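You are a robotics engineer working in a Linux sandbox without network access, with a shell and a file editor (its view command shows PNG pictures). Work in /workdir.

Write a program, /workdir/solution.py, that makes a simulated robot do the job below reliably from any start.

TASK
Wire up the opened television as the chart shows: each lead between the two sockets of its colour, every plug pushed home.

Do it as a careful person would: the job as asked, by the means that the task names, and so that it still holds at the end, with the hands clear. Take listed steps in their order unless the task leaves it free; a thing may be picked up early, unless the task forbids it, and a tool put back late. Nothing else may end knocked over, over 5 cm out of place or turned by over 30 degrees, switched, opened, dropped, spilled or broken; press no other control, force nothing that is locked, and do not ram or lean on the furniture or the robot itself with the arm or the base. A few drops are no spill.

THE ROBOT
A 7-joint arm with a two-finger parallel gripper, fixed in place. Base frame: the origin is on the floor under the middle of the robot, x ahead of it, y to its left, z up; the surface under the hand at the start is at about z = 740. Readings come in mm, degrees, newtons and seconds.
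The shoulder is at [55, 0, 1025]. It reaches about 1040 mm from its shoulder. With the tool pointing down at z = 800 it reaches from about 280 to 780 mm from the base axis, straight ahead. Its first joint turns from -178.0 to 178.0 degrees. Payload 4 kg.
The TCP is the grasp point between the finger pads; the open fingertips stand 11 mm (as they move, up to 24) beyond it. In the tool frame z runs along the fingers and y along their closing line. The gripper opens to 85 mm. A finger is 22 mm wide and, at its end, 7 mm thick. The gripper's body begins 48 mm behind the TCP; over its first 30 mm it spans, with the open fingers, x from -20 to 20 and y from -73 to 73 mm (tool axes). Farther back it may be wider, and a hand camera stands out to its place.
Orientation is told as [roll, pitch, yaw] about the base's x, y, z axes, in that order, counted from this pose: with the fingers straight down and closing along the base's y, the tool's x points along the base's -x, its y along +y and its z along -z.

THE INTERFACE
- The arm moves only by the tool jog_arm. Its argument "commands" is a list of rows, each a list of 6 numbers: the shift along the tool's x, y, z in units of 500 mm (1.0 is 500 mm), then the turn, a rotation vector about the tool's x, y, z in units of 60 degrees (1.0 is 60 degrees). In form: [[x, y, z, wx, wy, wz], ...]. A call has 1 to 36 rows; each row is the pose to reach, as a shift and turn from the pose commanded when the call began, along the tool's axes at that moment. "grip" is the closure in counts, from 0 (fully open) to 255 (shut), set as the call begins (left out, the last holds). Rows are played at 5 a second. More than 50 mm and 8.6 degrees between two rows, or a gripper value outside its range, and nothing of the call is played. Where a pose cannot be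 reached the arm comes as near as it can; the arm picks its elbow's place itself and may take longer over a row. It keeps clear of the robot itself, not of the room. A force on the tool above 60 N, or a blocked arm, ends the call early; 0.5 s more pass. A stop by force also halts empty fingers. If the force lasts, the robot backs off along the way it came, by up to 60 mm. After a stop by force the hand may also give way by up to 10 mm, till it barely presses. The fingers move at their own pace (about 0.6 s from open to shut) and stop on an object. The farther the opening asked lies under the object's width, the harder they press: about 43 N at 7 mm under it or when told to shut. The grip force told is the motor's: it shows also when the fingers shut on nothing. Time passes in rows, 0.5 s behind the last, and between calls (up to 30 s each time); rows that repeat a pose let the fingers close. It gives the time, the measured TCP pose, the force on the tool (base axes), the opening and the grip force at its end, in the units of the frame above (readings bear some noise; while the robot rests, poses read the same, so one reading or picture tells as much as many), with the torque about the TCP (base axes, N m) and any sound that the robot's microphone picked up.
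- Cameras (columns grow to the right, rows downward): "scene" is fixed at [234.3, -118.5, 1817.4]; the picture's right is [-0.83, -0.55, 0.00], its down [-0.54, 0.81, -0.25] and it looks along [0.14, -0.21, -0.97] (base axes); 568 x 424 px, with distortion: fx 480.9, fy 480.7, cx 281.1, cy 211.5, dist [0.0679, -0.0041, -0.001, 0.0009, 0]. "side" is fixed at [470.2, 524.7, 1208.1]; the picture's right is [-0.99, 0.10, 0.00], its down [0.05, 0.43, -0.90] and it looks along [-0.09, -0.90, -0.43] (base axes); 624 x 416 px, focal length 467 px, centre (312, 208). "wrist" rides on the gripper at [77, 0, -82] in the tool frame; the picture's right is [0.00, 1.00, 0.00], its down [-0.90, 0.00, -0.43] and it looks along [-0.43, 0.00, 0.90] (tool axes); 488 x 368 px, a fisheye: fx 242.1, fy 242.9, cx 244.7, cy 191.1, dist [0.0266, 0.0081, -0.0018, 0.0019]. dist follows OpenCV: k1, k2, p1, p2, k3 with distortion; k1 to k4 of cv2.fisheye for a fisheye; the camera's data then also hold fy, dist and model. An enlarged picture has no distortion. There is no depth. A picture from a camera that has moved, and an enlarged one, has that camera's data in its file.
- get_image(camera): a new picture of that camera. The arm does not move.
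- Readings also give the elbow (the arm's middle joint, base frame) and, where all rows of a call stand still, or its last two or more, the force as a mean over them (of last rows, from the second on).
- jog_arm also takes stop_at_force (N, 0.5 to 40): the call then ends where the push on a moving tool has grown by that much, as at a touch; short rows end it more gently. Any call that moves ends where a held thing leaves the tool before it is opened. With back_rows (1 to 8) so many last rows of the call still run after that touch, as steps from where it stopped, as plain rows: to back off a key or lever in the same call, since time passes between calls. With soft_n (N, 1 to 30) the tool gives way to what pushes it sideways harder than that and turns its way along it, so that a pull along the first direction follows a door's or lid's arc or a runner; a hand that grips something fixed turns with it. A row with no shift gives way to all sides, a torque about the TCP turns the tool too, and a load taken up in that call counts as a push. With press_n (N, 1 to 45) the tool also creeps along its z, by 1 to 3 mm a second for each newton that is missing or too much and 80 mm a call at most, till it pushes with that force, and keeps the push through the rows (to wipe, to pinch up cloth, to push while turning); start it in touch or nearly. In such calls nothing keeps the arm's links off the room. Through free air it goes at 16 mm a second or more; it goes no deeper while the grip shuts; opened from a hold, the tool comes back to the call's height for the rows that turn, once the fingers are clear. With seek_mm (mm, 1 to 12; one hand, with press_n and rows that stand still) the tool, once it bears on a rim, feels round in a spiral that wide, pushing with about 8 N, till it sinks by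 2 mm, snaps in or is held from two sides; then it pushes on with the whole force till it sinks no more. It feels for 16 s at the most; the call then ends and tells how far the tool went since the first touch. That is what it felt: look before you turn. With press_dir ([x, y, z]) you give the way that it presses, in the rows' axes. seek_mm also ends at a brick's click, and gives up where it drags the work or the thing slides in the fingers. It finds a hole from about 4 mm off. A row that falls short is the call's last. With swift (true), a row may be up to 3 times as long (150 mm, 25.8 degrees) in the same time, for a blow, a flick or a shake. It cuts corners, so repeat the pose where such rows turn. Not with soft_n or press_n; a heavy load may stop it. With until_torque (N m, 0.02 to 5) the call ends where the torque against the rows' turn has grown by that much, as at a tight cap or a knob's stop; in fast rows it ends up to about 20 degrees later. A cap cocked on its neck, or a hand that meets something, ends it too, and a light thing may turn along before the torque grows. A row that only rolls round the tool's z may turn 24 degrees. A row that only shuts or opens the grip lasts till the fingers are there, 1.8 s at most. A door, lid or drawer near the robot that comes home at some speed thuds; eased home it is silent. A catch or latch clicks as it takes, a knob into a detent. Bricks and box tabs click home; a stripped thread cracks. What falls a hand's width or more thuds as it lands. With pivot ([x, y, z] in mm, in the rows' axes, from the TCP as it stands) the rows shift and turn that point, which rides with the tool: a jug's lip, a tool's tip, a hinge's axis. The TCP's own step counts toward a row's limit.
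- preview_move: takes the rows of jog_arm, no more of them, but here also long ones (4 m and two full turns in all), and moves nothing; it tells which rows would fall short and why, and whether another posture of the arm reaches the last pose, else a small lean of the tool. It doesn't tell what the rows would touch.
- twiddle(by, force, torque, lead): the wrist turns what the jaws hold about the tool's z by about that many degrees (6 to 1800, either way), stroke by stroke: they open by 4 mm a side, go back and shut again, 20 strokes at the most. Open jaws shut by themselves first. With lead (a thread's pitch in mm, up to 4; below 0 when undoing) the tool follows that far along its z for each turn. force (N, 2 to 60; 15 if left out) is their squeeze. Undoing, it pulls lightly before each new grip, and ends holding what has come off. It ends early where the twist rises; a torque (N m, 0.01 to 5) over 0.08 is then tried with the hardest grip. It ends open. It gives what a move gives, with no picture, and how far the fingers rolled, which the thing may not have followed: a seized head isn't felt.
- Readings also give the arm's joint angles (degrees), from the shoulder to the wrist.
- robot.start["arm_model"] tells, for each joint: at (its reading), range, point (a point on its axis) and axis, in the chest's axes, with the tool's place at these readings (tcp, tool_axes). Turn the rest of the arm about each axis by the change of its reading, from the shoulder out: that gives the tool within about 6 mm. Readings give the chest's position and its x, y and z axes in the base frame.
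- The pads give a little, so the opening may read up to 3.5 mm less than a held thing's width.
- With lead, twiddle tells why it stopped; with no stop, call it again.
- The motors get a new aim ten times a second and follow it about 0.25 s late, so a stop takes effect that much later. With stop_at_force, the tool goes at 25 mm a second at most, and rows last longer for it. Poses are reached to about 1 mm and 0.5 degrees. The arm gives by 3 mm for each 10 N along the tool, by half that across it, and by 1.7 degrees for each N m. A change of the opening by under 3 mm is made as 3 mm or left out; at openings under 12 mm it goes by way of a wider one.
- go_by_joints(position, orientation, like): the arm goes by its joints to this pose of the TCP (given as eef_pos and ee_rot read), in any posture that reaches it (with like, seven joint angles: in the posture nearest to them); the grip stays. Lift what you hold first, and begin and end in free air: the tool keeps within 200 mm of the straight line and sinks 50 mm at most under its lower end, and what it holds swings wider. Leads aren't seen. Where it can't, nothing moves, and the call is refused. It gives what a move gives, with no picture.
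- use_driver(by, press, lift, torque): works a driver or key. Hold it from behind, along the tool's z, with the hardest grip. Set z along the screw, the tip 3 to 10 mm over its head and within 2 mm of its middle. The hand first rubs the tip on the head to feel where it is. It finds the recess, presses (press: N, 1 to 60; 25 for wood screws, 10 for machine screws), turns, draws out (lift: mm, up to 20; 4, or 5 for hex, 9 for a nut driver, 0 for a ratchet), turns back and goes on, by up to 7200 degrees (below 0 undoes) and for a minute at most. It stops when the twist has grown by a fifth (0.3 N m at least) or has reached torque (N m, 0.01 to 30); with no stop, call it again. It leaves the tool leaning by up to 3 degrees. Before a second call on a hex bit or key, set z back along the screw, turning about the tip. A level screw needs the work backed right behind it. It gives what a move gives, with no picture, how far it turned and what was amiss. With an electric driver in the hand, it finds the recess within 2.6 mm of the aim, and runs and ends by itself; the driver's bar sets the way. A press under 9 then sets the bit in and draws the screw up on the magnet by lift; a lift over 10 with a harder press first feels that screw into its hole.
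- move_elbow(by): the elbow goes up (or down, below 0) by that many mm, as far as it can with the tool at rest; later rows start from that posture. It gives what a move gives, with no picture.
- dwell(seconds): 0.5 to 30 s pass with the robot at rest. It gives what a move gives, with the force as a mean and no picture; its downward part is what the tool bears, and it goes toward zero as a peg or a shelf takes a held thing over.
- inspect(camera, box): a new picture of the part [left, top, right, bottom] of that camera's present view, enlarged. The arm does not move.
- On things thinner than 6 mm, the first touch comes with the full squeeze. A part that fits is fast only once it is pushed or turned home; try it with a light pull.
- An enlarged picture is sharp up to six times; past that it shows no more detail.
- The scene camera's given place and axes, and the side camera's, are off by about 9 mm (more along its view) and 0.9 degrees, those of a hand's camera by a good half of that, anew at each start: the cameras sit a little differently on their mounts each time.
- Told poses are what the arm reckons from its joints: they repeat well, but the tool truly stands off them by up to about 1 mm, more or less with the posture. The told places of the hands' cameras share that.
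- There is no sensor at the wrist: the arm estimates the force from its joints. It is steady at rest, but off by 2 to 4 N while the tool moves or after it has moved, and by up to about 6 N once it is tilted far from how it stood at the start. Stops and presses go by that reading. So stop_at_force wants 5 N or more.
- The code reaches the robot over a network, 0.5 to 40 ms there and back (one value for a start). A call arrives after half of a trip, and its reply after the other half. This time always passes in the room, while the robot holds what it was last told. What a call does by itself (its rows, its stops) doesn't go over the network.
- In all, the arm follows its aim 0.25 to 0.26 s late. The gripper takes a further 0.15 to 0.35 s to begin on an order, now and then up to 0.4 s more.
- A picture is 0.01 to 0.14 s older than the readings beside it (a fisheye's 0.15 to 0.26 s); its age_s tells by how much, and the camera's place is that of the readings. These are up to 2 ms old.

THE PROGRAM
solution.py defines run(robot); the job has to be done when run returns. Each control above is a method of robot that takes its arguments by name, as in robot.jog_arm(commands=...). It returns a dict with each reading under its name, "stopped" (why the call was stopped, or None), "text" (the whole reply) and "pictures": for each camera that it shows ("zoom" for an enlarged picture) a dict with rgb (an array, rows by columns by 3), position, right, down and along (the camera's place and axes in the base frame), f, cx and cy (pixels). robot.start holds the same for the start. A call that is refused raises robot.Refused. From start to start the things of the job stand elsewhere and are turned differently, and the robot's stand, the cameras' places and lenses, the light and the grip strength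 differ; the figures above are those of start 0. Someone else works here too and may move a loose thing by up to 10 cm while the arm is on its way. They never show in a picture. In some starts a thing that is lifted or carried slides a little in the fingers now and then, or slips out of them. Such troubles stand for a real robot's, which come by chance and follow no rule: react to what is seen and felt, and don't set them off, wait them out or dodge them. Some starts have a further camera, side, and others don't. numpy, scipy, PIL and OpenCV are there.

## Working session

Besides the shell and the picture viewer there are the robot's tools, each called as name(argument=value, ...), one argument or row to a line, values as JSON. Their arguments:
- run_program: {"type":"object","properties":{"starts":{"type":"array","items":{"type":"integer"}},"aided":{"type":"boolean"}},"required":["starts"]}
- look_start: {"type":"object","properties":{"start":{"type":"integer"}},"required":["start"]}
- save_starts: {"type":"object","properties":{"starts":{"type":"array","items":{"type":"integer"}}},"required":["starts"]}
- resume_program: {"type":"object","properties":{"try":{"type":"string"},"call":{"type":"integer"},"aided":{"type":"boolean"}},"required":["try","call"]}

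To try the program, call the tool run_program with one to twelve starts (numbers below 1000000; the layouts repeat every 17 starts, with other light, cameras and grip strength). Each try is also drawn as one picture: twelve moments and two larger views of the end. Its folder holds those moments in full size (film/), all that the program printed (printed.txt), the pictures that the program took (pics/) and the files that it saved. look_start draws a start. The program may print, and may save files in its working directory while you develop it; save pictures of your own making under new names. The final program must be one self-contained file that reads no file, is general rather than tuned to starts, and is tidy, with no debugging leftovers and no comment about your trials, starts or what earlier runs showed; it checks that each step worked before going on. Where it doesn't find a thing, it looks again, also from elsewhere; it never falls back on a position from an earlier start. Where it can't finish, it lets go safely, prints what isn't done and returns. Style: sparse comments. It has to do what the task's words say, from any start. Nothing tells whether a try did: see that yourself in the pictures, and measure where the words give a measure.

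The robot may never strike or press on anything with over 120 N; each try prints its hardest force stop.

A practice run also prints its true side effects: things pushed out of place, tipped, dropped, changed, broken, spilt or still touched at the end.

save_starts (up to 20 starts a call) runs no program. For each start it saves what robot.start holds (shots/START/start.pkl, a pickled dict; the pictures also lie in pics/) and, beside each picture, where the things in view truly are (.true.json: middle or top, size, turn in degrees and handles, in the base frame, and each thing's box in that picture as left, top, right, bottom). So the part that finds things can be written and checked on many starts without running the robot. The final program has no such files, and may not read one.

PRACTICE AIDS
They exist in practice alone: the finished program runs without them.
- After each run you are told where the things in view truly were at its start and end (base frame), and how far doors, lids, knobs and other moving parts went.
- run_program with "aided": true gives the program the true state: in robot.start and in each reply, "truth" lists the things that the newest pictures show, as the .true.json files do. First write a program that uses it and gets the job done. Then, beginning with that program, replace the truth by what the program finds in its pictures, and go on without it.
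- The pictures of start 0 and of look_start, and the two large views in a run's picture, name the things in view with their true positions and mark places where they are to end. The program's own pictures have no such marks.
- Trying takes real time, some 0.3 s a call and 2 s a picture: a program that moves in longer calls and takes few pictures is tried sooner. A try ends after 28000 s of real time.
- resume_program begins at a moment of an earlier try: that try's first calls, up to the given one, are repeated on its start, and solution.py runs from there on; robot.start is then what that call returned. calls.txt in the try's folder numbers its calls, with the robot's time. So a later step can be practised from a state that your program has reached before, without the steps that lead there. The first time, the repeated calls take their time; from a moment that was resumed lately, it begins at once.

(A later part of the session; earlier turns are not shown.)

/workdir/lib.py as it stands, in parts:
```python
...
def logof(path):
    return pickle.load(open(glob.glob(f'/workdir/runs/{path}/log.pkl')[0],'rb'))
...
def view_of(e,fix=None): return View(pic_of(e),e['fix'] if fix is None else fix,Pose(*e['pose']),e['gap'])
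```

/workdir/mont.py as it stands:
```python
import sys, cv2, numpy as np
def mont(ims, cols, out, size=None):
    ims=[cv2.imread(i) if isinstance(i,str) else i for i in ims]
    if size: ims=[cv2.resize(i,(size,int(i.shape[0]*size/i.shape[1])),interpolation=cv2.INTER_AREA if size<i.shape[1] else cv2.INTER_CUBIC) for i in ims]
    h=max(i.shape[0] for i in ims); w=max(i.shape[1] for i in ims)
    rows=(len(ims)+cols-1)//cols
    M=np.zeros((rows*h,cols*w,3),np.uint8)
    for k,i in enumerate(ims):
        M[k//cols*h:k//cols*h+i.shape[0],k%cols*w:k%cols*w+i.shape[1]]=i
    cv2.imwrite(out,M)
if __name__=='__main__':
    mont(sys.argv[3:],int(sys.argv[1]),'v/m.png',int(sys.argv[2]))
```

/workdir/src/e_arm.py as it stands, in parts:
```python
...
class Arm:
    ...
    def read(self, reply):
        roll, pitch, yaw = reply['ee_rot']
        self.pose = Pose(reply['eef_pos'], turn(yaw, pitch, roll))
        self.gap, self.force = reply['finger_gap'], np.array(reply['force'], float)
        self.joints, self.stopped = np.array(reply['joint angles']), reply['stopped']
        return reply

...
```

```bash
cd /workdir; head -62 runs/013_start6/log.txt | cut -c1-190; grep -E "MISHAP|STOPPED|SOUND|gape" runs/013_start6/log.txt | cut -c1-40,88-160; python3 - <<'E'
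from lib import *
D=logof('013_start6'); cv2.imwrite('v/m.png',cv2.resize(view_of(D['log'][-1]).rgb[...,::-1],None,fx=1.6,fy=1.6,interpolation=cv2.INTER_CUBIC))
E
```

```text
   31 #21    find_television -> P(399.65 -0.10 777.87|-0.1 0.0 -0.0) 
   31 #21 > survey  1 [red, blue, orange, yellow, purple, green, white]
   37 #23    survey -> [L(red cov1.0 cl1.87 [[580.0, 242.0], [399.0, 367.0]]), L(orange cov0.0 cl1.68 [[525.0, 374.0], [306.0, 377.0]]), L(purple cov0.0 cl1.82 [[505.0, 409.0], [293.0, 463.0
   37 #23 > begin  [L(red cov1.0 cl1.87 [[580.0, 242.0], [399.0, 367.0]]), L(orange cov0.0 cl1.68 [[525.0, 374.0], [306.0, 377.0]]), L(purple cov0.0 cl1.82 [[505.0, 409.0], [293.0, 463.0]]),
   37 #23 > measure  orange P(306.02 377.49 747.85|176.0 0.0 0.0) 10 A(8,) 28.00
   42 #27    measure -> P(303.37 376.91 747.00|179.1 0.0 -0.4) 
   42 #27 > take  orange P(303.37 376.91 747.00|179.1 0.0 -0.4) G(0.1 P(310.87 376.79 766.06|179.1 0.0 0.0) o28 True)
   46 #30    take -> P(7.69 0.00 -19.81|0.0 0.1 0.0) F[-0.7  0.7  0.3] gap 16.1
   46 #31    fit_held -> [P(7.50 0.16 -19.96|-0.1 0.3 0.0), 0.90] 
   46 #31    held  orange P(7.69 0.00 -19.81|0.0 0.1 0.0) -> P(7.50 0.16 -19.96|-0.1 0.3 0.0) 
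   46 #31 > lift  orange P(7.50 0.16 -19.96|-0.1 0.3 0.0) [524.51 373.77 747.78]
   51 #32 > lay  orange P(7.50 0.16 -19.96|-0.1 0.3 0.0) -1
   59 #34    lay -> P(513.58 -75.71 785.24|-90.1 -0.0 -0.0) 
   59 #34 > insert  orange P(7.50 0.16 -19.96|-0.1 0.3 0.0) -1
   61 #36    fit_held -> [P(7.62 0.44 -19.78|-0.2 -0.5 0.0), 0.91] 
   61 #36    held  orange P(7.50 0.16 -19.96|-0.1 0.3 0.0) V13 -> P(7.62 0.44 -19.78|-0.2 -0.5 0.0) 
   61 #36    fit_socket -> [P(513.29 -88.57 784.97|-90.1 -0.0 -0.0), 0.80] 
   64 #38    press  6 5 -> 74.40 F[-1.2  5.5  1.7] gap 16.1
   66 #39    press  25 6 -> 81.30 F[-0.4 19.7  1.9] gap 16.1
   68 #40    press  42 6 -> 82.20 F[-1.4 40.7  3.4] gap 16.1
   69 #41    press  3 3 -> 81.60 F[-1.4  8.6  3.5] gap 16.1
   72 #44    fit_socket -> [P(513.90 -88.28 784.82|-90.1 -0.0 -0.0), 0.91] 
   72 #44    gape  orange -1 P(513.29 -88.57 784.97|-90.1 -0.0 -0.0) -> [-0.12, 0.87] 
   72 #44    insert -> [-0.12, 0.87] 
   72 #44 > finish  orange
   72 #44 > measure  orange P(513.79 130.79 794.81|89.9 0.0 0.0) 20 A(21,) 28.00
   80 #49    measure -> P(512.43 132.60 793.56|88.2 7.7 0.9) 
   80 #49 > take  orange P(512.43 132.60 793.56|88.2 7.7 0.9) G(1.6 P(512.28 127.71 813.39|88.2 7.7 0.0) o28 True)
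   84 #52    take -> P(7.41 -0.00 -18.84|0.0 0.3 0.0) F[ 0.2 -0.2 -0.3] gap 16.1
   84 #53    fit_held -> [P(7.69 0.02 -18.55|-0.1 0.2 -0.0), 0.88] 
   84 #53    held  orange P(7.41 -0.00 -18.84|0.0 0.3 0.0) -> P(7.69 0.02 -18.55|-0.1 0.2 -0.0) 
   87 #54 > insert  orange P(7.69 0.02 -18.55|-0.1 0.2 -0.0) 1
   89 #56    fit_held -> [P(7.60 0.14 -18.51|-0.1 -0.0 0.0), 0.86] 
   89 #56    held  orange P(7.69 0.02 -18.55|-0.1 0.2 -0.0) V18 -> P(7.60 0.14 -18.51|-0.1 -0.0 0.0) 
   89 #56    fit_socket -> [P(475.90 88.29 785.10|89.9 0.0 0.0), 0.63] 
   92 #58    press  6 5 -> 76.66 F[ 0.8 -6.1 -0.4] gap 16.1
   93 #59    press  25 6 -> 82.76 F[  1.  -23.9   1.6] gap 16.1
   95 #60    press  42 6 -> 83.26 F[  0.3 -41.5   3.2] gap 16.1
   96 #61    press  3 3 -> 82.86 F[ 0.1 -5.8 -0.5] gap 16.1
  100 #64    fit_socket -> [P(475.36 88.54 785.10|89.9 0.0 0.0), 0.90] 
  100 #64    gape  orange 1 P(475.90 88.29 785.10|89.9 0.0 0.0) -> [-0.35, 0.85] 
  100 #64    insert -> [-0.35, 0.85] 
  100 #64 > survey  1 [red, blue, yellow, purple, green, white]
  103 #66    survey -> [L(red cov1.0 cl1.89 [[579.0, 242.0], [399.0, 365.0]]), L(purple cov0.0 cl1.84 [[504.0, 409.0], [293.0, 461.0]]), L(green cov0.0 cl1.94 [[589.0, 338.0], [376.0, 287.0]
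  103 #66 > begin  [L(red cov1.0 cl1.89 [[579.0, 242.0], [399.0, 365.0]]), L(purple cov0.0 cl1.84 [[504.0, 409.0], [293.0, 461.0]]), L(green cov0.0 cl1.94 [[589.0, 338.0], [376.0, 287.0]])]
  103 #66 > measure  green P(376.43 287.42 747.84|-168.0 0.0 0.0) 10 A(8,) 25.00
  109 #70    measure -> P(374.51 287.66 747.20|-166.6 1.8 1.5) 
  109 #70 > take  green P(374.51 287.66 747.20|-166.6 1.8 1.5) G(0.4 P(381.23 289.26 766.43|-166.6 1.8 0.0) o25 True)
  113 #73    take -> P(8.03 0.00 -19.34|0.0 -0.1 0.0) F[-0.6  1.2  0.4] gap 12.9
  113 #74    fit_held -> [P(8.02 0.01 -19.36|-0.0 -0.3 0.0), 0.83] 
  113 #74    held  green P(8.03 0.00 -19.34|0.0 -0.1 0.0) -> P(8.02 0.01 -19.36|-0.0 -0.3 0.0) 
  113 #74 > lift  green P(8.02 0.01 -19.36|-0.0 -0.3 0.0) [588.98 338.21 747.76]
  118 #75 > lay  green P(8.02 0.01 -19.36|-0.0 -0.3 0.0) 1
  126 #77    lay -> P(323.73 75.47 785.29|89.9 0.0 0.0) 
  126 #77 > insert  green P(8.02 0.01 -19.36|-0.0 -0.3 0.0) 1
  128 #79    fit_held -> [P(8.40 -0.06 -19.07|0.0 -0.5 -0.0), 0.87] 
  128 #79    held  green P(8.02 0.01 -19.36|-0.0 -0.3 0.0) V24 -> P(8.40 -0.06 -19.07|0.0 -0.5 -0.0) 
  128 #79    fit_socket -> [P(323.70 88.55 785.29|89.9 0.0 0.0), 0.75] 
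  131 #81    press  6 5 -> 74.81 F[ 1.1 -5.   1. ] gap 12.9
  133 #82    press  25 6 -> 81.01 F[  3.  -20.8   2.2] gap 12.9
  135 #83    press  42 6 -> 82.01 F[  6.  -41.    3.7] gap 13.1
  136 #84    press  3 3 -> 81.51 F[ 1.2 -4.9  1.1] gap 13.1
   72 #44    gape  orange -1 P(513.29 -8
  100 #64    gape  orange 1 P(475.90 88.
  139 #87    gape  green 1 P(323.70 88.5
  166 #107    gape  green -1 P(285.77 -8
  206 #130    gape  red 1 P(437.59 88.46
  233 #150    gape  red -1 P(475.85 -88.
  273 #173    gape  purple 1 P(361.63 88
  300 #193    gape  purple -1 P(323.63 -
  344 #218    gape  blue 1 P(513.56 88.3
  372 #238    gape  blue -1 P(437.86 -88
  410 #261    gape  yellow 1 P(399.75 88
  438 #281    gape  yellow -1 P(399.64 -
  475 #304    gape  white 1 P(285.35 88.
  504 #324    gape  white -1 P(361.82 -8
```

View /workdir/v/m.png

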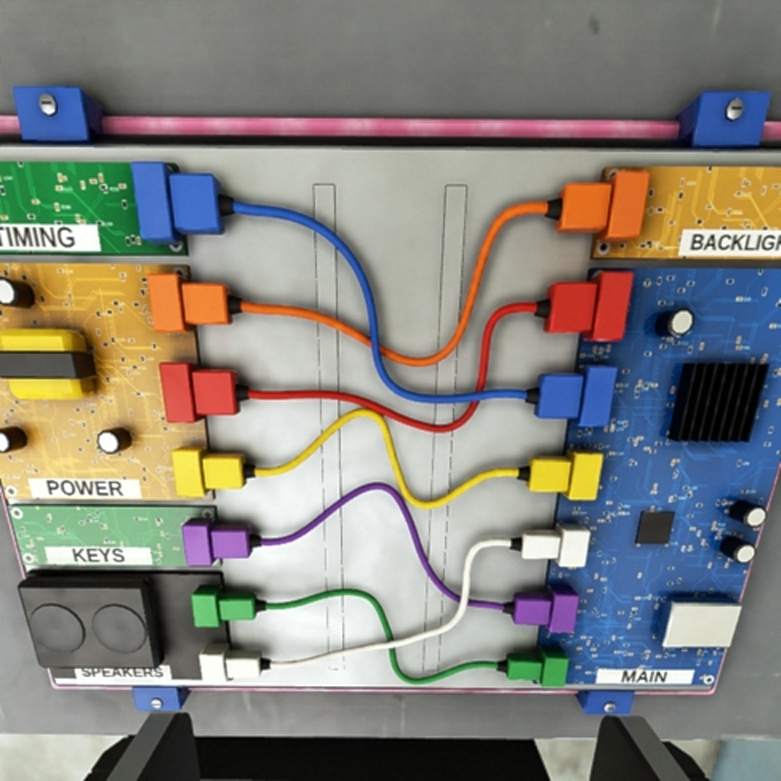

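```bash
cd /workdir && cat > summ.py <<'E'
import sys,glob,re
for pat in sys.argv[1:]:
  for d in sorted(glob.glob(f'runs/{pat}*'),key=lambda d:(d.split('_')[0],int(re.sub(r'\D','',d.split('start')[1])))):
    try: T=open(d+'/log.txt').read().splitlines()
    except: continue
    g=[re.search(r'gape +(\w+) (-?1).*-> \[(\S+), (\S+)\]',l) for l in T if ' gape ' in l]; g=[m for m in g if m]
    pr=[l for l in T if ' press ' in l]; tr=[]; t0=None
    for l in pr:
        m=re.search(r'press +(\d+) \d+ -> (\S+)',l); n,x=int(m[1]),float(m[2])
        if n==6: t0=x
        if n==25: t1=x
        if n>=40: tr.append((t1-t0,x-t0))
    print(d[5:],'t',T[-1].split()[0],'ins',len(g),'gape max %.1f min %.1f ag %.2f'%((max(float(m[3]) for m in g),min(float(m[3]) for m in g),min(float(m[4]) for m in g)) if g else (0,0,0)),'travel25 %.1f travel %.1f..%.1f n%d'%((min(t[0] for t in tr),min(t[1] for t in tr),max(t[1] for t in tr),len(tr)) if tr else (0,0,0,0)))
    for l in T:
        if re.search('MISHAP|STOPPED|SOUND|> set_aside|> turn_over|> unplug|> rescue|> rest_it',l): print('    ',l[:170])
        m=re.search(r' held +(\w+) P\((\S+) \S+ (\S+)\|\S+ (\S+) \S+\).*-> P\((\S+) \S+ (\S+)\|\S+ (\S+) ',l)
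        if m and (abs(float(m[2])-float(m[5]))>0.9 or abs(float(m[3])-float(m[6]))>0.9 or abs(float(m[4])-float(m[7]))>3): print('    ',l[:170])
E
```

```text
(no output)
```

run_program(
  starts=[0,1,2,3,4,5,7,8,9,10,11,13],
)

```text
start 0: the program ran to its end; ended at 566 s after 356 calls; force stops 0; side effects: none; picture: runs/014_start0/film.png
truly, at the start (base frame, mm): red lead middle [491.0, -131.0, 743.0]; red plug middle [418.0, -49.0, 746.0], turned 41.0 degrees; red plug middle [564.0, -215.0, 746.0], turned -139.0 degrees; green lead middle [648.0, -139.0, 743.0]; green plug middle [542.0, -110.0, 747.0], turned 76.0 degrees; green plug middle [753.0, -172.0, 746.0], turned -108.0 degrees; orange lead middle [567.0, -121.0, 743.0]; orange plug middle [489.0, -43.0, 746.0], turned 47.0 degrees; orange plug middle [643.0, -202.0, 746.0], turned -136.0 degrees; purple lead middle [615.0, -12.0, 743.0]; purple plug middle [526.0, 54.0, 746.0], turned 53.0 degrees; purple plug middle [702.0, -80.0, 746.0], turned -127.0 degrees; yellow lead middle [135.0, -487.0, 743.0]; yellow plug middle [58.0, -407.0, 746.0], turned 44.0 degrees; yellow plug middle [211.0, -568.0, 746.0], turned -136.0 degrees; blue lead middle [225.0, -567.0, 744.0]
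truly, at the end (base frame, mm): red lead middle [412.0, -402.0, 777.0]; red plug middle [443.0, -318.0, 784.0], turned -45.0 degrees; red plug middle [345.0, -470.0, 784.0], turned 135.0 degrees; green lead middle [285.0, -286.0, 777.0]; green plug middle [363.0, -237.0, 784.0], turned -44.0 degrees; green plug middle [211.0, -335.0, 784.0], turned 135.0 degrees; orange lead middle [438.0, -423.0, 778.0]; orange plug middle [372.0, -496.0, 785.0], turned 134.0 degrees; orange plug middle [470.0, -345.0, 785.0], turned -45.0 degrees; purple lead middle [323.0, -325.0, 777.0]; purple plug middle [389.0, -264.0, 784.0], turned -44.0 degrees; purple plug middle [238.0, -362.0, 784.0], turned 135.0 degrees; yellow lead middle [341.0, -350.0, 778.0]; yellow plug middle [291.0, -416.0, 784.0], turned 136.0 degrees; yellow plug middle [416.0, -291.0, 784.0], turned -45.0 degrees; blue lead middle [405.0, -403.0, 778.0]
the orange plug is not where it was seen
14 home

start 1: the program ran to its end; ended at 519 s after 327 calls; force stops 0; side effects: none; picture: runs/014_start1/film.png
truly, at the start (base frame, mm): red lead middle [388.0, 223.0, 743.0]; red plug middle [277.0, 226.0, 746.0], turned 88.0 degrees; red plug middle [498.0, 219.0, 746.0], turned -92.0 degrees; green lead middle [424.0, 297.0, 743.0]; green plug middle [313.0, 293.0, 746.0], turned 92.0 degrees; green plug middle [534.0, 302.0, 746.0], turned -88.0 degrees; orange lead middle [479.0, 373.0, 743.0]; orange plug middle [376.0, 414.0, 746.0], turned 68.0 degrees; orange plug middle [581.0, 332.0, 746.0], turned -112.0 degrees; purple lead middle [409.0, 374.0, 744.0]; purple plug middle [299.0, 363.0, 746.0], turned 96.0 degrees; purple plug middle [519.0, 385.0, 747.0], turned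 -84.0 degrees; yellow lead middle [393.0, -349.0, 743.0]; yellow plug middle [282.0, -341.0, 746.0], turned 85.0 degrees; yellow plug middle [503.0, -361.0, 746.0], turned -99.0 degrees; blue lead middle [500.0, -408.0, 744.0]
truly, at the end (base frame, mm): red lead middle [442.0, -60.0, 778.0]; red plug middle [438.0, 38.0, 784.0], turned 0.0 degrees; red plug middle [476.0, -138.0, 784.0], turned -180.0 degrees; green lead middle [304.0, -51.0, 777.0]; green plug middle [324.0, 38.0, 784.0], turned 1.0 degrees; green plug middle [286.0, -138.0, 784.0], turned -180.0 degrees; orange lead middle [477.0, -58.0, 778.0]; orange plug middle [514.0, -138.0, 785.0], turned -179.0 degrees; orange plug middle [476.0, 38.0, 785.0], turned 0.0 degrees; purple lead middle [360.0, -52.0, 777.0]; purple plug middle [362.0, 38.0, 784.0], turned 0.0 degrees; purple plug middle [324.0, -138.0, 784.0], turned 180.0 degrees; yellow lead middle [404.0, -50.0, 777.0]; yellow plug middle [400.0, 38.0, 784.0], turned 0.0 degrees; yellow plug middle [400.0, -138.0, 784.0], turned -180.0 degrees; blue lead middle [473.0, -49.0, 779.0]
14 home

start 2: the program ran to its end; ended at 528 s after 339 calls; force stops 0; side effects: none; picture: runs/014_start2/film.png
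truly, at the start (base frame, mm): red lead middle [500.0, -65.0, 743.0]; red plug middle [452.0, 34.0, 746.0], turned 31.0 degrees; red plug middle [531.0, -171.0, 747.0], turned -168.0 degrees; green lead middle [488.0, -61.0, 745.0]; green plug middle [388.0, -14.0, 746.0], turned 64.0 degrees; green plug middle [588.0, -110.0, 747.0], turned -116.0 degrees; orange lead middle [549.0, -158.0, 746.0]; orange plug middle [465.0, -87.0, 747.0], turned 52.0 degrees; orange plug middle [625.0, -238.0, 746.0], turned -139.0 degrees; purple lead middle [679.0, -54.0, 743.0]; purple plug middle [617.0, 37.0, 746.0], turned 34.0 degrees; purple plug middle [741.0, -146.0, 746.0], turned -146.0 degrees; yellow lead middle [81.0, -528.0, 743.0]; yellow plug middle [57.0, -420.0, 746.0], turned 12.0 degrees; yellow plug middle [103.0, -636.0, 746.0], turned -168.0 degrees; blue lead middle [192.0, -550.0, 743.0]
truly, at the end (base frame, mm): red lead middle [341.0, -355.0, 778.0]; red plug middle [408.0, -282.0, 784.0], turned -45.0 degrees; red plug middle [310.0, -434.0, 784.0], turned 136.0 degrees; green lead middle [248.0, -249.0, 777.0]; green plug middle [327.0, -202.0, 784.0], turned -44.0 degrees; green plug middle [175.0, -300.0, 784.0], turned 135.0 degrees; orange lead middle [368.0, -378.0, 777.0]; orange plug middle [337.0, -461.0, 784.0], turned 135.0 degrees; orange plug middle [435.0, -309.0, 784.0], turned -45.0 degrees; purple lead middle [288.0, -291.0, 777.0]; purple plug middle [354.0, -229.0, 784.0], turned -45.0 degrees; purple plug middle [202.0, -327.0, 784.0], turned 135.0 degrees; yellow lead middle [323.0, -322.0, 778.0]; yellow plug middle [381.0, -256.0, 784.0], turned -45.0 degrees; yellow plug middle [256.0, -381.0, 784.0], turned 135.0 degrees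; blue lead middle [369.0, -366.0, 779.0]
14 home

start 3: the program ran to its end; ended at 498 s after 315 calls; force stops 0; side effects: none; picture: runs/014_start3/film.png
truly, at the start (base frame, mm): red lead middle [362.0, 283.0, 744.0]; red plug middle [252.0, 288.0, 746.0], turned 86.0 degrees; red plug middle [473.0, 279.0, 747.0], turned -91.0 degrees; green lead middle [428.0, 281.0, 743.0]; green plug middle [325.0, 322.0, 746.0], turned 68.0 degrees; green plug middle [530.0, 239.0, 746.0], turned -111.0 degrees; orange lead middle [364.0, 366.0, 744.0]; orange plug middle [257.0, 339.0, 746.0], turned 104.0 degrees; orange plug middle [471.0, 392.0, 747.0], turned -76.0 degrees; purple lead middle [433.0, 384.0, 743.0]; purple plug middle [333.0, 432.0, 746.0], turned 65.0 degrees; purple plug middle [532.0, 337.0, 746.0], turned -115.0 degrees; yellow lead middle [399.0, -284.0, 743.0]; yellow plug middle [289.0, -289.0, 746.0], turned 93.0 degrees; yellow plug middle [510.0, -279.0, 746.0], turned -87.0 degrees; blue lead middle [511.0, -293.0, 743.0]
truly, at the end (base frame, mm): red lead middle [440.0, -9.0, 779.0]; red plug middle [438.0, 88.0, 784.0], turned 0.0 degrees; red plug middle [476.0, -86.0, 786.0], turned -179.0 degrees; green lead middle [294.0, -1.0, 777.0]; green plug middle [324.0, 88.0, 784.0], turned 0.0 degrees; green plug middle [286.0, -88.0, 784.0], turned 180.0 degrees; orange lead middle [477.0, -8.0, 777.0]; orange plug middle [514.0, -88.0, 784.0], turned -180.0 degrees; orange plug middle [476.0, 88.0, 784.0], turned 0.0 degrees; purple lead middle [366.0, -29.0, 788.0]; purple plug middle [367.0, 81.0, 778.0], turned -1.0 degrees; purple plug middle [365.0, -139.0, 792.0], turned 180.0 degrees; yellow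 lead middle [401.0, -22.0, 787.0]; yellow plug middle [400.0, 88.0, 784.0], turned 0.0 degrees; yellow plug middle [401.0, -132.0, 793.0], turned 179.0 degrees; blue lead middle [465.0, 6.0, 779.0]
the purple plug does not go in
the blue plug does not go in
the blue plug is not where it was seen
the blue plug is not where it was seen
9 home

start 4: the program ran to its end; ended at 521 s after 329 calls; force stops 0; side effects: none; picture: runs/014_start4/film.png
truly, at the start (base frame, mm): red lead middle [498.0, -195.0, 743.0]; red plug middle [426.0, -111.0, 746.0], turned 40.0 degrees; red plug middle [569.0, -279.0, 746.0], turned -140.0 degrees; green lead middle [580.0, -171.0, 744.0]; green plug middle [488.0, -110.0, 747.0], turned 59.0 degrees; green plug middle [671.0, -234.0, 746.0], turned -125.0 degrees; orange lead middle [526.0, -37.0, 743.0]; orange plug middle [464.0, 55.0, 746.0], turned 34.0 degrees; orange plug middle [588.0, -128.0, 746.0], turned -146.0 degrees; purple lead middle [503.0, -106.0, 743.0]; purple plug middle [442.0, -14.0, 746.0], turned 33.0 degrees; purple plug middle [561.0, -200.0, 746.0], turned -148.0 degrees; yellow lead middle [104.0, -579.0, 743.0]; yellow plug middle [48.0, -483.0, 746.0], turned 30.0 degrees; yellow plug middle [159.0, -675.0, 746.0], turned -150.0 degrees; blue lead middle [179.0, -605.0, 743.0]
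truly, at the end (base frame, mm): red lead middle [305.0, -390.0, 777.0]; red plug middle [372.0, -318.0, 784.0], turned -45.0 degrees; red plug middle [274.0, -470.0, 784.0], turned 135.0 degrees; green lead middle [206.0, -273.0, 777.0]; green plug middle [140.0, -335.0, 784.0], turned 135.0 degrees; green plug middle [292.0, -237.0, 784.0], turned -45.0 degrees; orange lead middle [369.0, -424.0, 777.0]; orange plug middle [301.0, -497.0, 784.0], turned 135.0 degrees; orange plug middle [399.0, -345.0, 784.0], turned -45.0 degrees; purple lead middle [253.0, -326.0, 777.0]; purple plug middle [319.0, -264.0, 784.0], turned -44.0 degrees; purple plug middle [167.0, -362.0, 784.0], turned 135.0 degrees; yellow lead middle [276.0, -353.0, 777.0]; yellow plug middle [346.0, -291.0, 784.0], turned -45.0 degrees; yellow plug middle [221.0, -416.0, 784.0], turned 135.0 degrees; blue lead middle [333.0, -400.0, 777.0]
14 home

start 5: the program ran to its end; ended at 530 s after 329 calls; force stops 0; side effects: none; picture: runs/014_start5/film.png
truly, at the start (base frame, mm): red lead middle [437.0, -133.0, 743.0]; red plug middle [346.0, -70.0, 746.0], turned 55.0 degrees; red plug middle [527.0, -197.0, 746.0], turned -125.0 degrees; green lead middle [554.0, -142.0, 743.0]; green plug middle [479.0, -61.0, 746.0], turned 44.0 degrees; green plug middle [630.0, -221.0, 746.0], turned -134.0 degrees; orange lead middle [501.0, -111.0, 745.0]; orange plug middle [401.0, -63.0, 746.0], turned 60.0 degrees; orange plug middle [605.0, -144.0, 747.0], turned -100.0 degrees; purple lead middle [651.0, -59.0, 743.0]; purple plug middle [581.0, 26.0, 746.0], turned 39.0 degrees; purple plug middle [720.0, -146.0, 746.0], turned -141.0 degrees; yellow lead middle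 [60.0, -584.0, 743.0]; yellow plug middle [30.0, -477.0, 746.0], turned 15.0 degrees; yellow plug middle [88.0, -691.0, 746.0], turned -165.0 degrees; blue lead middle [105.0, -642.0, 745.0]
truly, at the end (base frame, mm): red lead middle [305.0, -386.0, 777.0]; red plug middle [274.0, -470.0, 784.0], turned 135.0 degrees; red plug middle [372.0, -318.0, 784.0], turned -45.0 degrees; green lead middle [212.0, -284.0, 777.0]; green plug middle [292.0, -237.0, 784.0], turned -44.0 degrees; green plug middle [140.0, -335.0, 784.0], turned 135.0 degrees; orange lead middle [332.0, -414.0, 777.0]; orange plug middle [301.0, -497.0, 784.0], turned 135.0 degrees; orange plug middle [399.0, -345.0, 784.0], turned -45.0 degrees; purple lead middle [253.0, -326.0, 777.0]; purple plug middle [319.0, -264.0, 784.0], turned -44.0 degrees; purple plug middle [167.0, -362.0, 784.0], turned 135.0 degrees; yellow lead middle [275.0, -353.0, 777.0]; yellow plug middle [346.0, -291.0, 784.0], turned -45.0 degrees; yellow plug middle [221.0, -416.0, 784.0], turned 135.0 degrees; blue lead middle [333.0, -400.0, 779.0]
14 home

start 7: the program ran to its end; ended at 521 s after 333 calls; force stops 0; side effects: none; picture: runs/014_start7/film.png
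truly, at the start (base frame, mm): red lead middle [484.0, 280.0, 745.0]; red plug middle [375.0, 299.0, 747.0], turned 80.0 degrees; red plug middle [593.0, 263.0, 746.0], turned -97.0 degrees; green lead middle [462.0, 310.0, 743.0]; green plug middle [369.0, 250.0, 746.0], turned 122.0 degrees; green plug middle [556.0, 369.0, 746.0], turned -58.0 degrees; orange lead middle [465.0, 417.0, 743.0]; orange plug middle [355.0, 423.0, 746.0], turned 86.0 degrees; orange plug middle [575.0, 409.0, 746.0], turned -94.0 degrees; purple lead middle [471.0, 482.0, 743.0]; purple plug middle [361.0, 470.0, 746.0], turned 96.0 degrees; purple plug middle [581.0, 493.0, 746.0], turned -84.0 degrees; yellow lead middle [441.0, -320.0, 743.0]; yellow plug middle [335.0, -287.0, 746.0], turned 73.0 degrees; yellow plug middle [546.0, -354.0, 746.0], turned -107.0 degrees; blue lead middle [493.0, -288.0, 743.0]
truly, at the end (base frame, mm): red lead middle [443.0, -10.0, 778.0]; red plug middle [438.0, 88.0, 785.0], turned 0.0 degrees; red plug middle [476.0, -86.0, 785.0], turned 180.0 degrees; green lead middle [304.0, -1.0, 777.0]; green plug middle [324.0, 88.0, 784.0], turned 0.0 degrees; green plug middle [286.0, -88.0, 784.0], turned -180.0 degrees; orange lead middle [477.0, -8.0, 777.0]; orange plug middle [514.0, -88.0, 784.0], turned -180.0 degrees; orange plug middle [476.0, 88.0, 784.0], turned 0.0 degrees; purple lead middle [346.0, 0.0, 777.0]; purple plug middle [362.0, 88.0, 784.0], turned 0.0 degrees; purple plug middle [324.0, -88.0, 784.0], turned -180.0 degrees; yellow lead middle [406.0, 1.0, 778.0]; yellow plug middle [400.0, 88.0, 784.0], turned 0.0 degrees; yellow plug middle [400.0, -88.0, 785.0], turned -180.0 degrees; blue lead middle [468.0, 3.0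, 779.0]
14 home

start 8: the program ran to its end; ended at 535 s after 344 calls; force stops 0; side effects: none; picture: runs/014_start8/film.png
truly, at the start (base frame, mm): red lead middle [499.0, -207.0, 743.0]; red plug middle [424.0, -126.0, 746.0], turned 43.0 degrees; red plug middle [574.0, -288.0, 746.0], turned -137.0 degrees; green lead middle [539.0, -163.0, 743.0]; green plug middle [448.0, -100.0, 746.0], turned 55.0 degrees; green plug middle [629.0, -227.0, 746.0], turned -125.0 degrees; orange lead middle [540.0, -51.0, 743.0]; orange plug middle [465.0, 30.0, 746.0], turned 42.0 degrees; orange plug middle [614.0, -133.0, 746.0], turned -138.0 degrees; purple lead middle [607.0, -55.0, 743.0]; purple plug middle [533.0, 28.0, 746.0], turned 41.0 degrees; purple plug middle [679.0, -138.0, 746.0], turned -139.0 degrees; yellow lead middle [131.0, -633.0, 743.0]; yellow plug middle [72.0, -539.0, 746.0], turned 32.0 degrees; yellow plug middle [188.0, -727.0, 746.0], turned -148.0 degrees; blue lead middle [94.0, -680.0, 743.0]
truly, at the end (base frame, mm): red lead middle [305.0, -389.0, 778.0]; red plug middle [372.0, -318.0, 784.0], turned -45.0 degrees; red plug middle [274.0, -469.0, 784.0], turned 136.0 degrees; green lead middle [212.0, -284.0, 777.0]; green plug middle [292.0, -237.0, 784.0], turned -44.0 degrees; green plug middle [140.0, -335.0, 784.0], turned 135.0 degrees; orange lead middle [332.0, -414.0, 777.0]; orange plug middle [301.0, -497.0, 784.0], turned 135.0 degrees; orange plug middle [399.0, -345.0, 785.0], turned -46.0 degrees; purple lead middle [253.0, -326.0, 777.0]; purple plug middle [319.0, -264.0, 784.0], turned -45.0 degrees; purple plug middle [167.0, -362.0, 784.0], turned 135.0 degrees; yellow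 lead middle [285.0, -356.0, 778.0]; yellow plug middle [346.0, -291.0, 784.0], turned -45.0 degrees; yellow plug middle [221.0, -416.0, 784.0], turned 135.0 degrees; blue lead middle [333.0, -400.0, 780.0]
the blue plug was lost or caught on the way
14 home

start 9: the program ran to its end; ended at 553 s after 353 calls; force stops 0; side effects: none; picture: runs/014_start9/film.png
truly, at the start (base frame, mm): red lead middle [666.0, -180.0, 743.0]; red plug middle [590.0, -100.0, 746.0], turned 43.0 degrees; red plug middle [742.0, -261.0, 746.0], turned -136.0 degrees; green lead middle [795.0, -129.0, 743.0]; green plug middle [708.0, -61.0, 746.0], turned 49.0 degrees; green plug middle [887.0, -191.0, 746.0], turned -122.0 degrees; orange lead middle [748.0, -145.0, 743.0]; orange plug middle [675.0, -62.0, 746.0], turned 34.0 degrees; orange plug middle [836.0, -210.0, 746.0], turned -120.0 degrees; purple lead middle [887.0, -83.0, 743.0]; purple plug middle [786.0, -40.0, 746.0], turned 67.0 degrees; purple plug middle [989.0, -127.0, 746.0], turned -113.0 degrees; yellow lead middle [367.0, -641.0, 743.0]; yellow plug middle [285.0, -566.0, 746.0], turned 47.0 degrees; yellow plug middle [448.0, -716.0, 746.0], turned -133.0 degrees; blue lead middle [214.0, -571.0, 743.0]
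truly, at the end (base frame, mm): red lead middle [560.0, -395.0, 782.0]; red plug middle [568.0, -307.0, 778.0], turned 32.0 degrees; red plug middle [487.0, -469.0, 785.0], turned 135.0 degrees; green lead middle [418.0, -277.0, 777.0]; green plug middle [504.0, -237.0, 784.0], turned -45.0 degrees; green plug middle [352.0, -335.0, 784.0], turned 135.0 degrees; orange lead middle [544.0, -413.0, 778.0]; orange plug middle [514.0, -496.0, 785.0], turned 136.0 degrees; orange plug middle [611.0, -345.0, 785.0], turned -46.0 degrees; purple lead middle [465.0, -327.0, 777.0]; purple plug middle [531.0, -264.0, 785.0], turned -44.0 degrees; purple plug middle [379.0, -362.0, 784.0], turned 135.0 degrees; yellow lead middle [511.0, -366.0, 778.0]; yellow plug middle [558.0, -291.0, 785.0], turned -44.0 degrees; yellow plug middle [432.0, -416.0, 785.0], turned 135.0 degrees; blue lead middle [548.0, -405.0, 781.0]
the fingers met something beside the red plug
the fingers met something beside the red plug
14 home

start 10: the program ran to its end; ended at 566 s after 359 calls; force stops 0; side effects: none; picture: runs/014_start10/film.png
truly, at the start (base frame, mm): red lead middle [651.0, -177.0, 743.0]; red plug middle [564.0, -110.0, 746.0], turned 52.0 degrees; red plug middle [738.0, -246.0, 746.0], turned -128.0 degrees; green lead middle [616.0, -94.0, 743.0]; green plug middle [547.0, -8.0, 746.0], turned 39.0 degrees; green plug middle [685.0, -180.0, 746.0], turned -141.0 degrees; orange lead middle [662.0, -60.0, 743.0]; orange plug middle [597.0, 30.0, 746.0], turned 35.0 degrees; orange plug middle [725.0, -150.0, 746.0], turned -145.0 degrees; purple lead middle [736.0, 6.0, 743.0]; purple plug middle [703.0, 112.0, 746.0], turned 17.0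 degrees; purple plug middle [768.0, -100.0, 746.0], turned -163.0 degrees; yellow lead middle [186.0, -532.0, 743.0]; yellow plug middle [97.0, -465.0, 746.0], turned 53.0 degrees; yellow plug middle [273.0, -599.0, 746.0], turned -127.0 degrees; blue lead middle [260.0, -552.0, 743.0]
truly, at the end (base frame, mm): red lead middle [407.0, -366.0, 777.0]; red plug middle [478.0, -282.0, 784.0], turned -45.0 degrees; red plug middle [334.0, -448.0, 783.0], turned 135.0 degrees; green lead middle [320.0, -250.0, 777.0]; green plug middle [398.0, -202.0, 784.0], turned -44.0 degrees; green plug middle [246.0, -300.0, 784.0], turned 135.0 degrees; orange lead middle [438.0, -378.0, 778.0]; orange plug middle [407.0, -461.0, 785.0], turned 135.0 degrees; orange plug middle [505.0, -309.0, 785.0], turned -45.0 degrees; purple lead middle [353.0, -282.0, 777.0]; purple plug middle [425.0, -229.0, 784.0], turned -45.0 degrees; purple plug middle [273.0, -327.0, 784.0], turned 135.0 degrees; yellow lead middle [382.0, -316.0, 777.0]; yellow plug middle [452.0, -256.0, 784.0], turned -45.0 degrees; yellow plug middle [327.0, -381.0, 784.0], turned 135.0 degrees; blue lead middle [455.0, -415.0, 787.0]
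the fingers did not close on the red plug
the fingers did not close on the red plug
the fingers did not close on the red plug
the fingers did not close on the blue plug
the fingers did not close on the blue plug
the fingers did not close on the blue plug
the fingers did not close on the blue plug
12 home

start 11: the program ran to its end; ended at 503 s after 326 calls; force stops 0; side effects: none; picture: runs/014_start11/film.png
truly, at the start (base frame, mm): red lead middle [600.0, -375.0, 745.0]; red plug middle [543.0, -281.0, 747.0], turned 31.0 degrees; red plug middle [657.0, -470.0, 746.0], turned -148.0 degrees; green lead middle [522.0, -313.0, 745.0]; green plug middle [452.0, -228.0, 746.0], turned 42.0 degrees; green plug middle [586.0, -402.0, 755.0], turned -147.0 degrees; orange lead middle [579.0, -333.0, 744.0]; orange plug middle [481.0, -282.0, 747.0], turned 63.0 degrees; orange plug middle [677.0, -385.0, 746.0], turned -118.0 degrees; purple lead middle [691.0, -161.0, 743.0]; purple plug middle [590.0, -116.0, 746.0], turned 66.0 degrees; purple plug middle [791.0, -206.0, 746.0], turned -114.0 degrees; yellow lead middle [153.0, -691.0, 743.0]; yellow plug middle [68.0, -619.0, 746.0], turned 50.0 degrees; yellow plug middle [237.0, -762.0, 746.0], turned -130.0 degrees; blue lead middle [142.0, -814.0, 744.0]
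truly, at the end (base frame, mm): red lead middle [365.0, -546.0, 782.0]; red plug middle [443.0, -470.0, 777.0], turned -44.0 degrees; red plug middle [282.0, -615.0, 801.0], turned 129.0 degrees; green lead middle [286.0, -466.0, 791.0]; green plug middle [361.0, -388.0, 778.0], turned -46.0 degrees; green plug middle [209.0, -546.0, 792.0], turned 136.0 degrees; orange lead middle [384.0, -469.0, 787.0]; orange plug middle [414.0, -364.0, 791.0], turned -20.0 degrees; orange plug middle [368.0, -578.0, 777.0], turned 175.0 degrees; purple lead middle [307.0, -488.0, 788.0]; purple plug middle [386.0, -412.0, 778.0], turned -45.0 degrees; purple plug middle [223.0, -560.0, 792.0], turned 130.0 degrees; yellow lead middle [380.0, -513.0, 782.0]; yellow plug middle [416.0, -433.0, 785.0], turned -44.0 degrees; yellow plug middle [298.0, -553.0, 779.0], turned 101.0 degrees; blue lead middle [411.0, -601.0, 790.0]
the purple plug does not go in
the red plug does not go in
the fingers met something beside the orange plug
the green plug does not go in
the yellow plug does not go in
the yellow plug is not where it was seen
the white plug does not go in
the blue plug does not go in
1 home

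start 13: the program ran to its end; ended at 517 s after 327 calls; force stops 0; side effects: none; picture: runs/014_start13/film.png
truly, at the start (base frame, mm): red lead middle [604.0, -101.0, 744.0]; red plug middle [524.0, -25.0, 750.0], turned 52.0 degrees; red plug middle [671.0, -188.0, 746.0], turned -146.0 degrees; green lead middle [558.0, -55.0, 745.0]; green plug middle [468.0, 9.0, 746.0], turned 50.0 degrees; green plug middle [655.0, -106.0, 747.0], turned -111.0 degrees; orange lead middle [714.0, -89.0, 743.0]; orange plug middle [623.0, -25.0, 746.0], turned 55.0 degrees; orange plug middle [804.0, -152.0, 746.0], turned -125.0 degrees; purple lead middle [651.0, 49.0, 743.0]; purple plug middle [543.0, 70.0, 746.0], turned 78.0 degrees; purple plug middle [759.0, 26.0, 746.0], turned -102.0 degrees; yellow lead middle [258.0, -556.0, 743.0]; yellow plug middle [172.0, -487.0, 746.0], turned 49.0 degrees; yellow plug middle [343.0, -626.0, 746.0], turned -132.0 degrees; blue lead middle [206.0, -551.0, 743.0]
truly, at the end (base frame, mm): red lead middle [378.0, -321.0, 778.0]; red plug middle [443.0, -247.0, 784.0], turned -45.0 degrees; red plug middle [345.0, -399.0, 784.0], turned 136.0 degrees; green lead middle [287.0, -217.0, 777.0]; green plug middle [362.0, -166.0, 784.0], turned -44.0 degrees; green plug middle [211.0, -265.0, 784.0], turned 135.0 degrees; orange lead middle [402.0, -343.0, 777.0]; orange plug middle [372.0, -426.0, 784.0], turned 135.0 degrees; orange plug middle [470.0, -274.0, 784.0], turned -45.0 degrees; purple lead middle [318.0, -247.0, 777.0]; purple plug middle [389.0, -193.0, 784.0], turned -44.0 degrees; purple plug middle [237.0, -291.0, 784.0], turned 135.0 degrees; yellow lead middle [362.0,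 -289.0, 777.0]; yellow plug middle [416.0, -220.0, 784.0], turned -45.0 degrees; yellow plug middle [291.0, -345.0, 784.0], turned 135.0 degrees; blue lead middle [404.0, -330.0, 779.0]
14 home
```

```bash
cd /workdir; python3 summ.py 014 | cut -c1-175
```

```text
014_start0 t 563 ins 14 gape max 0.5 min -0.3 ag 0.69 travel25 0.4 travel 1.1..9.1 n17
       265 #169 MISHAP measure the orange plug is not where it was seen
       306 #191 STOPPED stopped in row 6: the arm was blocked; the commanded pose is now the measured one P(375.70 -493.10 806.00|-134.5 7.1 -0.5) gap 16.0 F [ 1.8 -1.6  3.1]
       447 #279 STOPPED stopped in row 6: the arm was blocked; the commanded pose is now the measured one P(489.30 -378.50 805.90|44.1 4.3 -0.2) gap 20.4 F [-0.9 -2.5  2.1]
014_start1 t 516 ins 14 gape max 0.5 min -0.4 ag 0.78 travel25 0.8 travel 6.8..11.1 n14
       472 #296    held  white P(7.39 -0.51 -18.58|0.0 -0.0 0.0) V80 -> P(6.99 0.14 -18.85|-0.0 -3.4 -0.0) 
014_start2 t 525 ins 14 gape max 0.4 min -0.2 ag 0.74 travel25 0.9 travel 6.5..9.5 n14
       450 #290 > set_aside  blue P(123.70 -462.84 746.85|128.9 0.2 -0.4) P(7.17 0.00 -24.19|0.0 0.1 0.0)
014_start3 t 495 ins 9 gape max 1.3 min -0.3 ag 0.76 travel25 0.3 travel 0.6..10.5 n17
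       205 #128    held  purple P(6.98 -0.23 -19.41|0.1 -0.4 0.0) V36 -> P(6.83 -0.33 -19.37|0.1 -4.0 -0.0) 
       227 #145 MISHAP insert the purple plug does not go in
       389 #250 MISHAP insert the blue plug does not go in
       439 #280 MISHAP measure the blue plug is not where it was seen
       488 #310 MISHAP measure the blue plug is not where it was seen
014_start4 t 518 ins 14 gape max 0.7 min 0.0 ag 0.76 travel25 2.1 travel 6.9..11.0 n14
014_start5 t 527 ins 14 gape max 1.5 min -0.4 ag 0.33 travel25 1.1 travel 7.0..13.0 n14
014_start7 t 518 ins 14 gape max 1.4 min -0.2 ag 0.78 travel25 0.2 travel 4.2..8.2 n15
014_start8 t 532 ins 14 gape max 0.5 min -0.2 ag 0.70 travel25 0.6 travel 2.4..8.6 n15
        62 #36    held  orange P(8.03 0.08 -20.45|-0.1 0.1 0.0) V13 -> P(8.82 0.90 -19.69|-0.1 -3.2 0.0) 
       198 #122    held  red P(7.50 -0.14 -20.01|0.0 0.2 0.0) V35 -> P(8.49 -0.92 -19.19|0.1 -0.0 0.0) 
       368 #234 STOPPED stopped in row 5: the held thing left the tool; the commanded pose is now the measured one P(298.10 -505.80 830.60|-134.9 3.4 -0.1) gap 0.0 F [ 1.5 -1.
       368 #234 MISHAP finish the blue plug was lost or caught on the way
014_start9 t 550 ins 14 gape max 0.7 min -0.2 ag 0.62 travel25 1.1 travel 3.1..8.8 n15
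        68 #40 STOPPED stopped in row 6: the arm was blocked; the commanded pose is now the measured one P(527.30 -267.90 804.70|45.0 5.3 0.4) gap 16.0 F [-0.8 -1.8  0.2]
       203 #126 STOPPED stopped in row 6: the arm was blocked; the commanded pose is now the measured one P(516.90 -492.90 806.00|-134.6 5.7 -0.1) gap 16.0 F [ 1.7  1.6 -0.4]
       232 #146 STOPPED stopped in row 6: the arm was blocked; the commanded pose is now the measured one P(607.80 -349.10 805.80|44.9 3.4 0.5) gap 16.0 F [-1.9 -1.7  0.9]
       248 #158 MISHAP take the fingers met something beside the red plug
       262 #168 MISHAP take the fingers met something beside the red plug
       298 #189 STOPPED stopped in row 6: the arm was blocked; the commanded pose is now the measured one P(578.90 -323.50 811.30|44.3 4.8 0.6) gap 20.1 F [-1.4 -0.6 -0.4]
       326 #209 STOPPED stopped in row 6: the arm was blocked; the commanded pose is now the measured one P(494.00 -462.40 807.10|-134.9 4.4 0.3) gap 20.5 F [ 2.4  2.2 -1.3]
       334 #215 STOPPED stopped in row 6: the arm was blocked (hand on something outside); the commanded pose is now the measured one P(488.60 -466.80 806.90|-134.8 5.0 0.0) g
       378 #240 STOPPED stopped in row 6: the arm was blocked; the commanded pose is now the measured one P(554.00 -295.00 805.30|44.8 3.6 0.4) gap 16.0 F [-1.2 -0.3  0.4]
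       446 #283 STOPPED stopped in row 6: the arm was blocked; the commanded pose is now the measured one P(634.60 -375.80 804.30|44.6 4.4 0.7) gap 20.1 F [-0.3 -1.3 -1.3]
       475 #303 STOPPED stopped in row 6: the arm was blocked; the commanded pose is now the measured one P(463.80 -438.50 805.50|-134.5 4.3 -0.1) gap 20.1 F [ 1.   2.8 -0.1]
014_start10 t 562 ins 12 gape max 0.7 min -0.4 ag 0.75 travel25 4.2 travel 7.4..9.5 n12
        70 #40 STOPPED stopped in row 6: the arm was blocked; the commanded pose is now the measured one P(410.30 -456.50 805.60|-134.9 4.4 -0.5) gap 16.1 F [-0.2  2.  -2.4]
        99 #60 STOPPED stopped in row 6: the arm was blocked; the commanded pose is now the measured one P(500.90 -313.30 806.20|44.7 4.0 0.2) gap 16.1 F [-1.3 -0.5 -2.6]
       289 #181 MISHAP take the fingers did not close on the red plug
       349 #216 MISHAP take the fingers did not close on the red plug
       380 #233    held  white P(7.54 0.53 -19.31|-0.0 -0.3 -0.0) V63 -> P(7.88 -0.18 -18.84|0.0 -3.4 0.0) 
       404 #249 MISHAP take the fingers did not close on the red plug
       421 #260 MISHAP take the fingers did not close on the blue plug
       436 #271 MISHAP take the fingers did not close on the blue plug
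       451 #282 MISHAP take the fingers did not close on the blue plug
       466 #293 MISHAP take the fingers did not close on the blue plug
014_start11 t 500 ins 1 gape max 0.1 min 0.1 ag 0.86 travel25 0.1 travel 0.5..7.2 n27
        92 #59 MISHAP insert the purple plug does not go in
       129 #80 STOPPED stopped in row 6: the arm was blocked; the commanded pose is now the measured one P(436.30 -469.30 808.70|42.9 5.0 -0.3) gap 20.1 F [-0.4 -2.5  0. ]
       130 #82    held  red P(7.48 0.33 -21.54|0.1 -1.2 -0.0) V22 -> P(6.40 0.35 -22.49|0.0 0.2 -0.0) 
       137 #86 STOPPED stopped in row 6: the arm was blocked; the commanded pose is now the measured one P(437.70 -471.70 809.20|43.3 4.0 -0.3) gap 20.1 F [-0.2 -2.5 -0.7]
       145 #92 STOPPED stopped in row 6: the arm was blocked; the commanded pose is now the measured one P(437.70 -472.10 808.50|43.2 3.4 -0.4) gap 20.1 F [ 0.8 -2.8 -1. ]
       153 #98 STOPPED stopped in row 6: the arm was blocked; the commanded pose is now the measured one P(438.00 -472.00 809.50|43.2 3.5 -0.4) gap 20.1 F [ 0.7 -1.9 -0.7]
       155 #99 MISHAP insert the red plug does not go in
       171 #109 STOPPED stopped in row 7: the force on the tool changed by as much as was asked; the commanded pose now lies on the row's line, as far along as the tool got P(
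       171 #109 MISHAP take the fingers met something beside the orange plug
       230 #149 MISHAP insert the green plug does not go in
       279 #178 STOPPED stopped in row 6: the arm was blocked; the commanded pose is now the measured one P(408.40 -445.00 805.50|44.9 1.2 0.2) gap 15.8 F [-0.5 -1.7  0.4]
       314 #204 STOPPED stopped in row 6: the arm was blocked; the commanded pose is now the measured one P(302.10 -552.20 804.30|-134.4 3.2 -0.8) gap 15.8 F [ 1.3  0.9 -0.2]
       330 #216 STOPPED stopped in row 6: the arm was blocked; the commanded pose is now the measured one P(303.70 -552.60 802.70|-135.6 0.8 0.2) gap 15.8 F [ 2.6 -0.6  0.1]
       338 #222 STOPPED stopped in row 6: the arm was blocked; the commanded pose is now the measured one P(303.30 -554.00 804.10|-134.6 4.6 -0.5) gap 15.8 F [1.4 0.6 0. ]
       340 #223 MISHAP insert the yellow plug does not go in
       357 #234 > set_aside  blue P(33.62 -786.72 751.42|165.1 -3.3 -3.0) P(7.30 0.00 -17.79|0.0 -3.0 0.0)
       367 #241 MISHAP measure the yellow plug is not where it was seen
       429 #281 MISHAP insert the white plug does not go in
       467 #302 STOPPED stopped in row 6: the arm was blocked; the commanded pose is now the measured one P(489.30 -525.80 805.40|43.4 5.2 -0.1) gap 20.1 F [-1.6 -1.7 -0.1]
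       476 #308 STOPPED stopped in row 6: the arm was blocked; the commanded pose is now the measured one P(489.60 -525.20 807.30|43.5 5.6 -0.2) gap 20.1 F [-0.6 -0.4 -1.1]
       484 #314 STOPPED stopped in row 6: the arm was blocked; the commanded pose is now the measured one P(490.10 -525.80 806.50|43.7 5.7 -0.2) gap 20.1 F [-0.7 -2.3  0.1]
       492 #320 STOPPED stopped in row 6: the arm was blocked; the commanded pose is now the measured one P(489.20 -524.90 806.70|43.6 5.7 -0.3) gap 20.1 F [ 0.2 -2.4 -0.4]
       493 #321 MISHAP insert the blue plug does not go in
014_start13 t 514 ins 14 gape max 0.8 min 0.3 ag 0.76 travel25 1.8 travel 7.6..9.8 n14
        91 #56    held  orange P(8.40 0.41 -19.46|-0.1 -0.1 0.0) V18 -> P(9.38 0.78 -18.47|-0.1 -2.4 0.0) 
       264 #165    held  red P(6.88 0.16 -19.24|0.0 -0.1 -0.0) V46 -> P(6.20 0.44 -19.61|0.0 -3.3 -0.0) 
```

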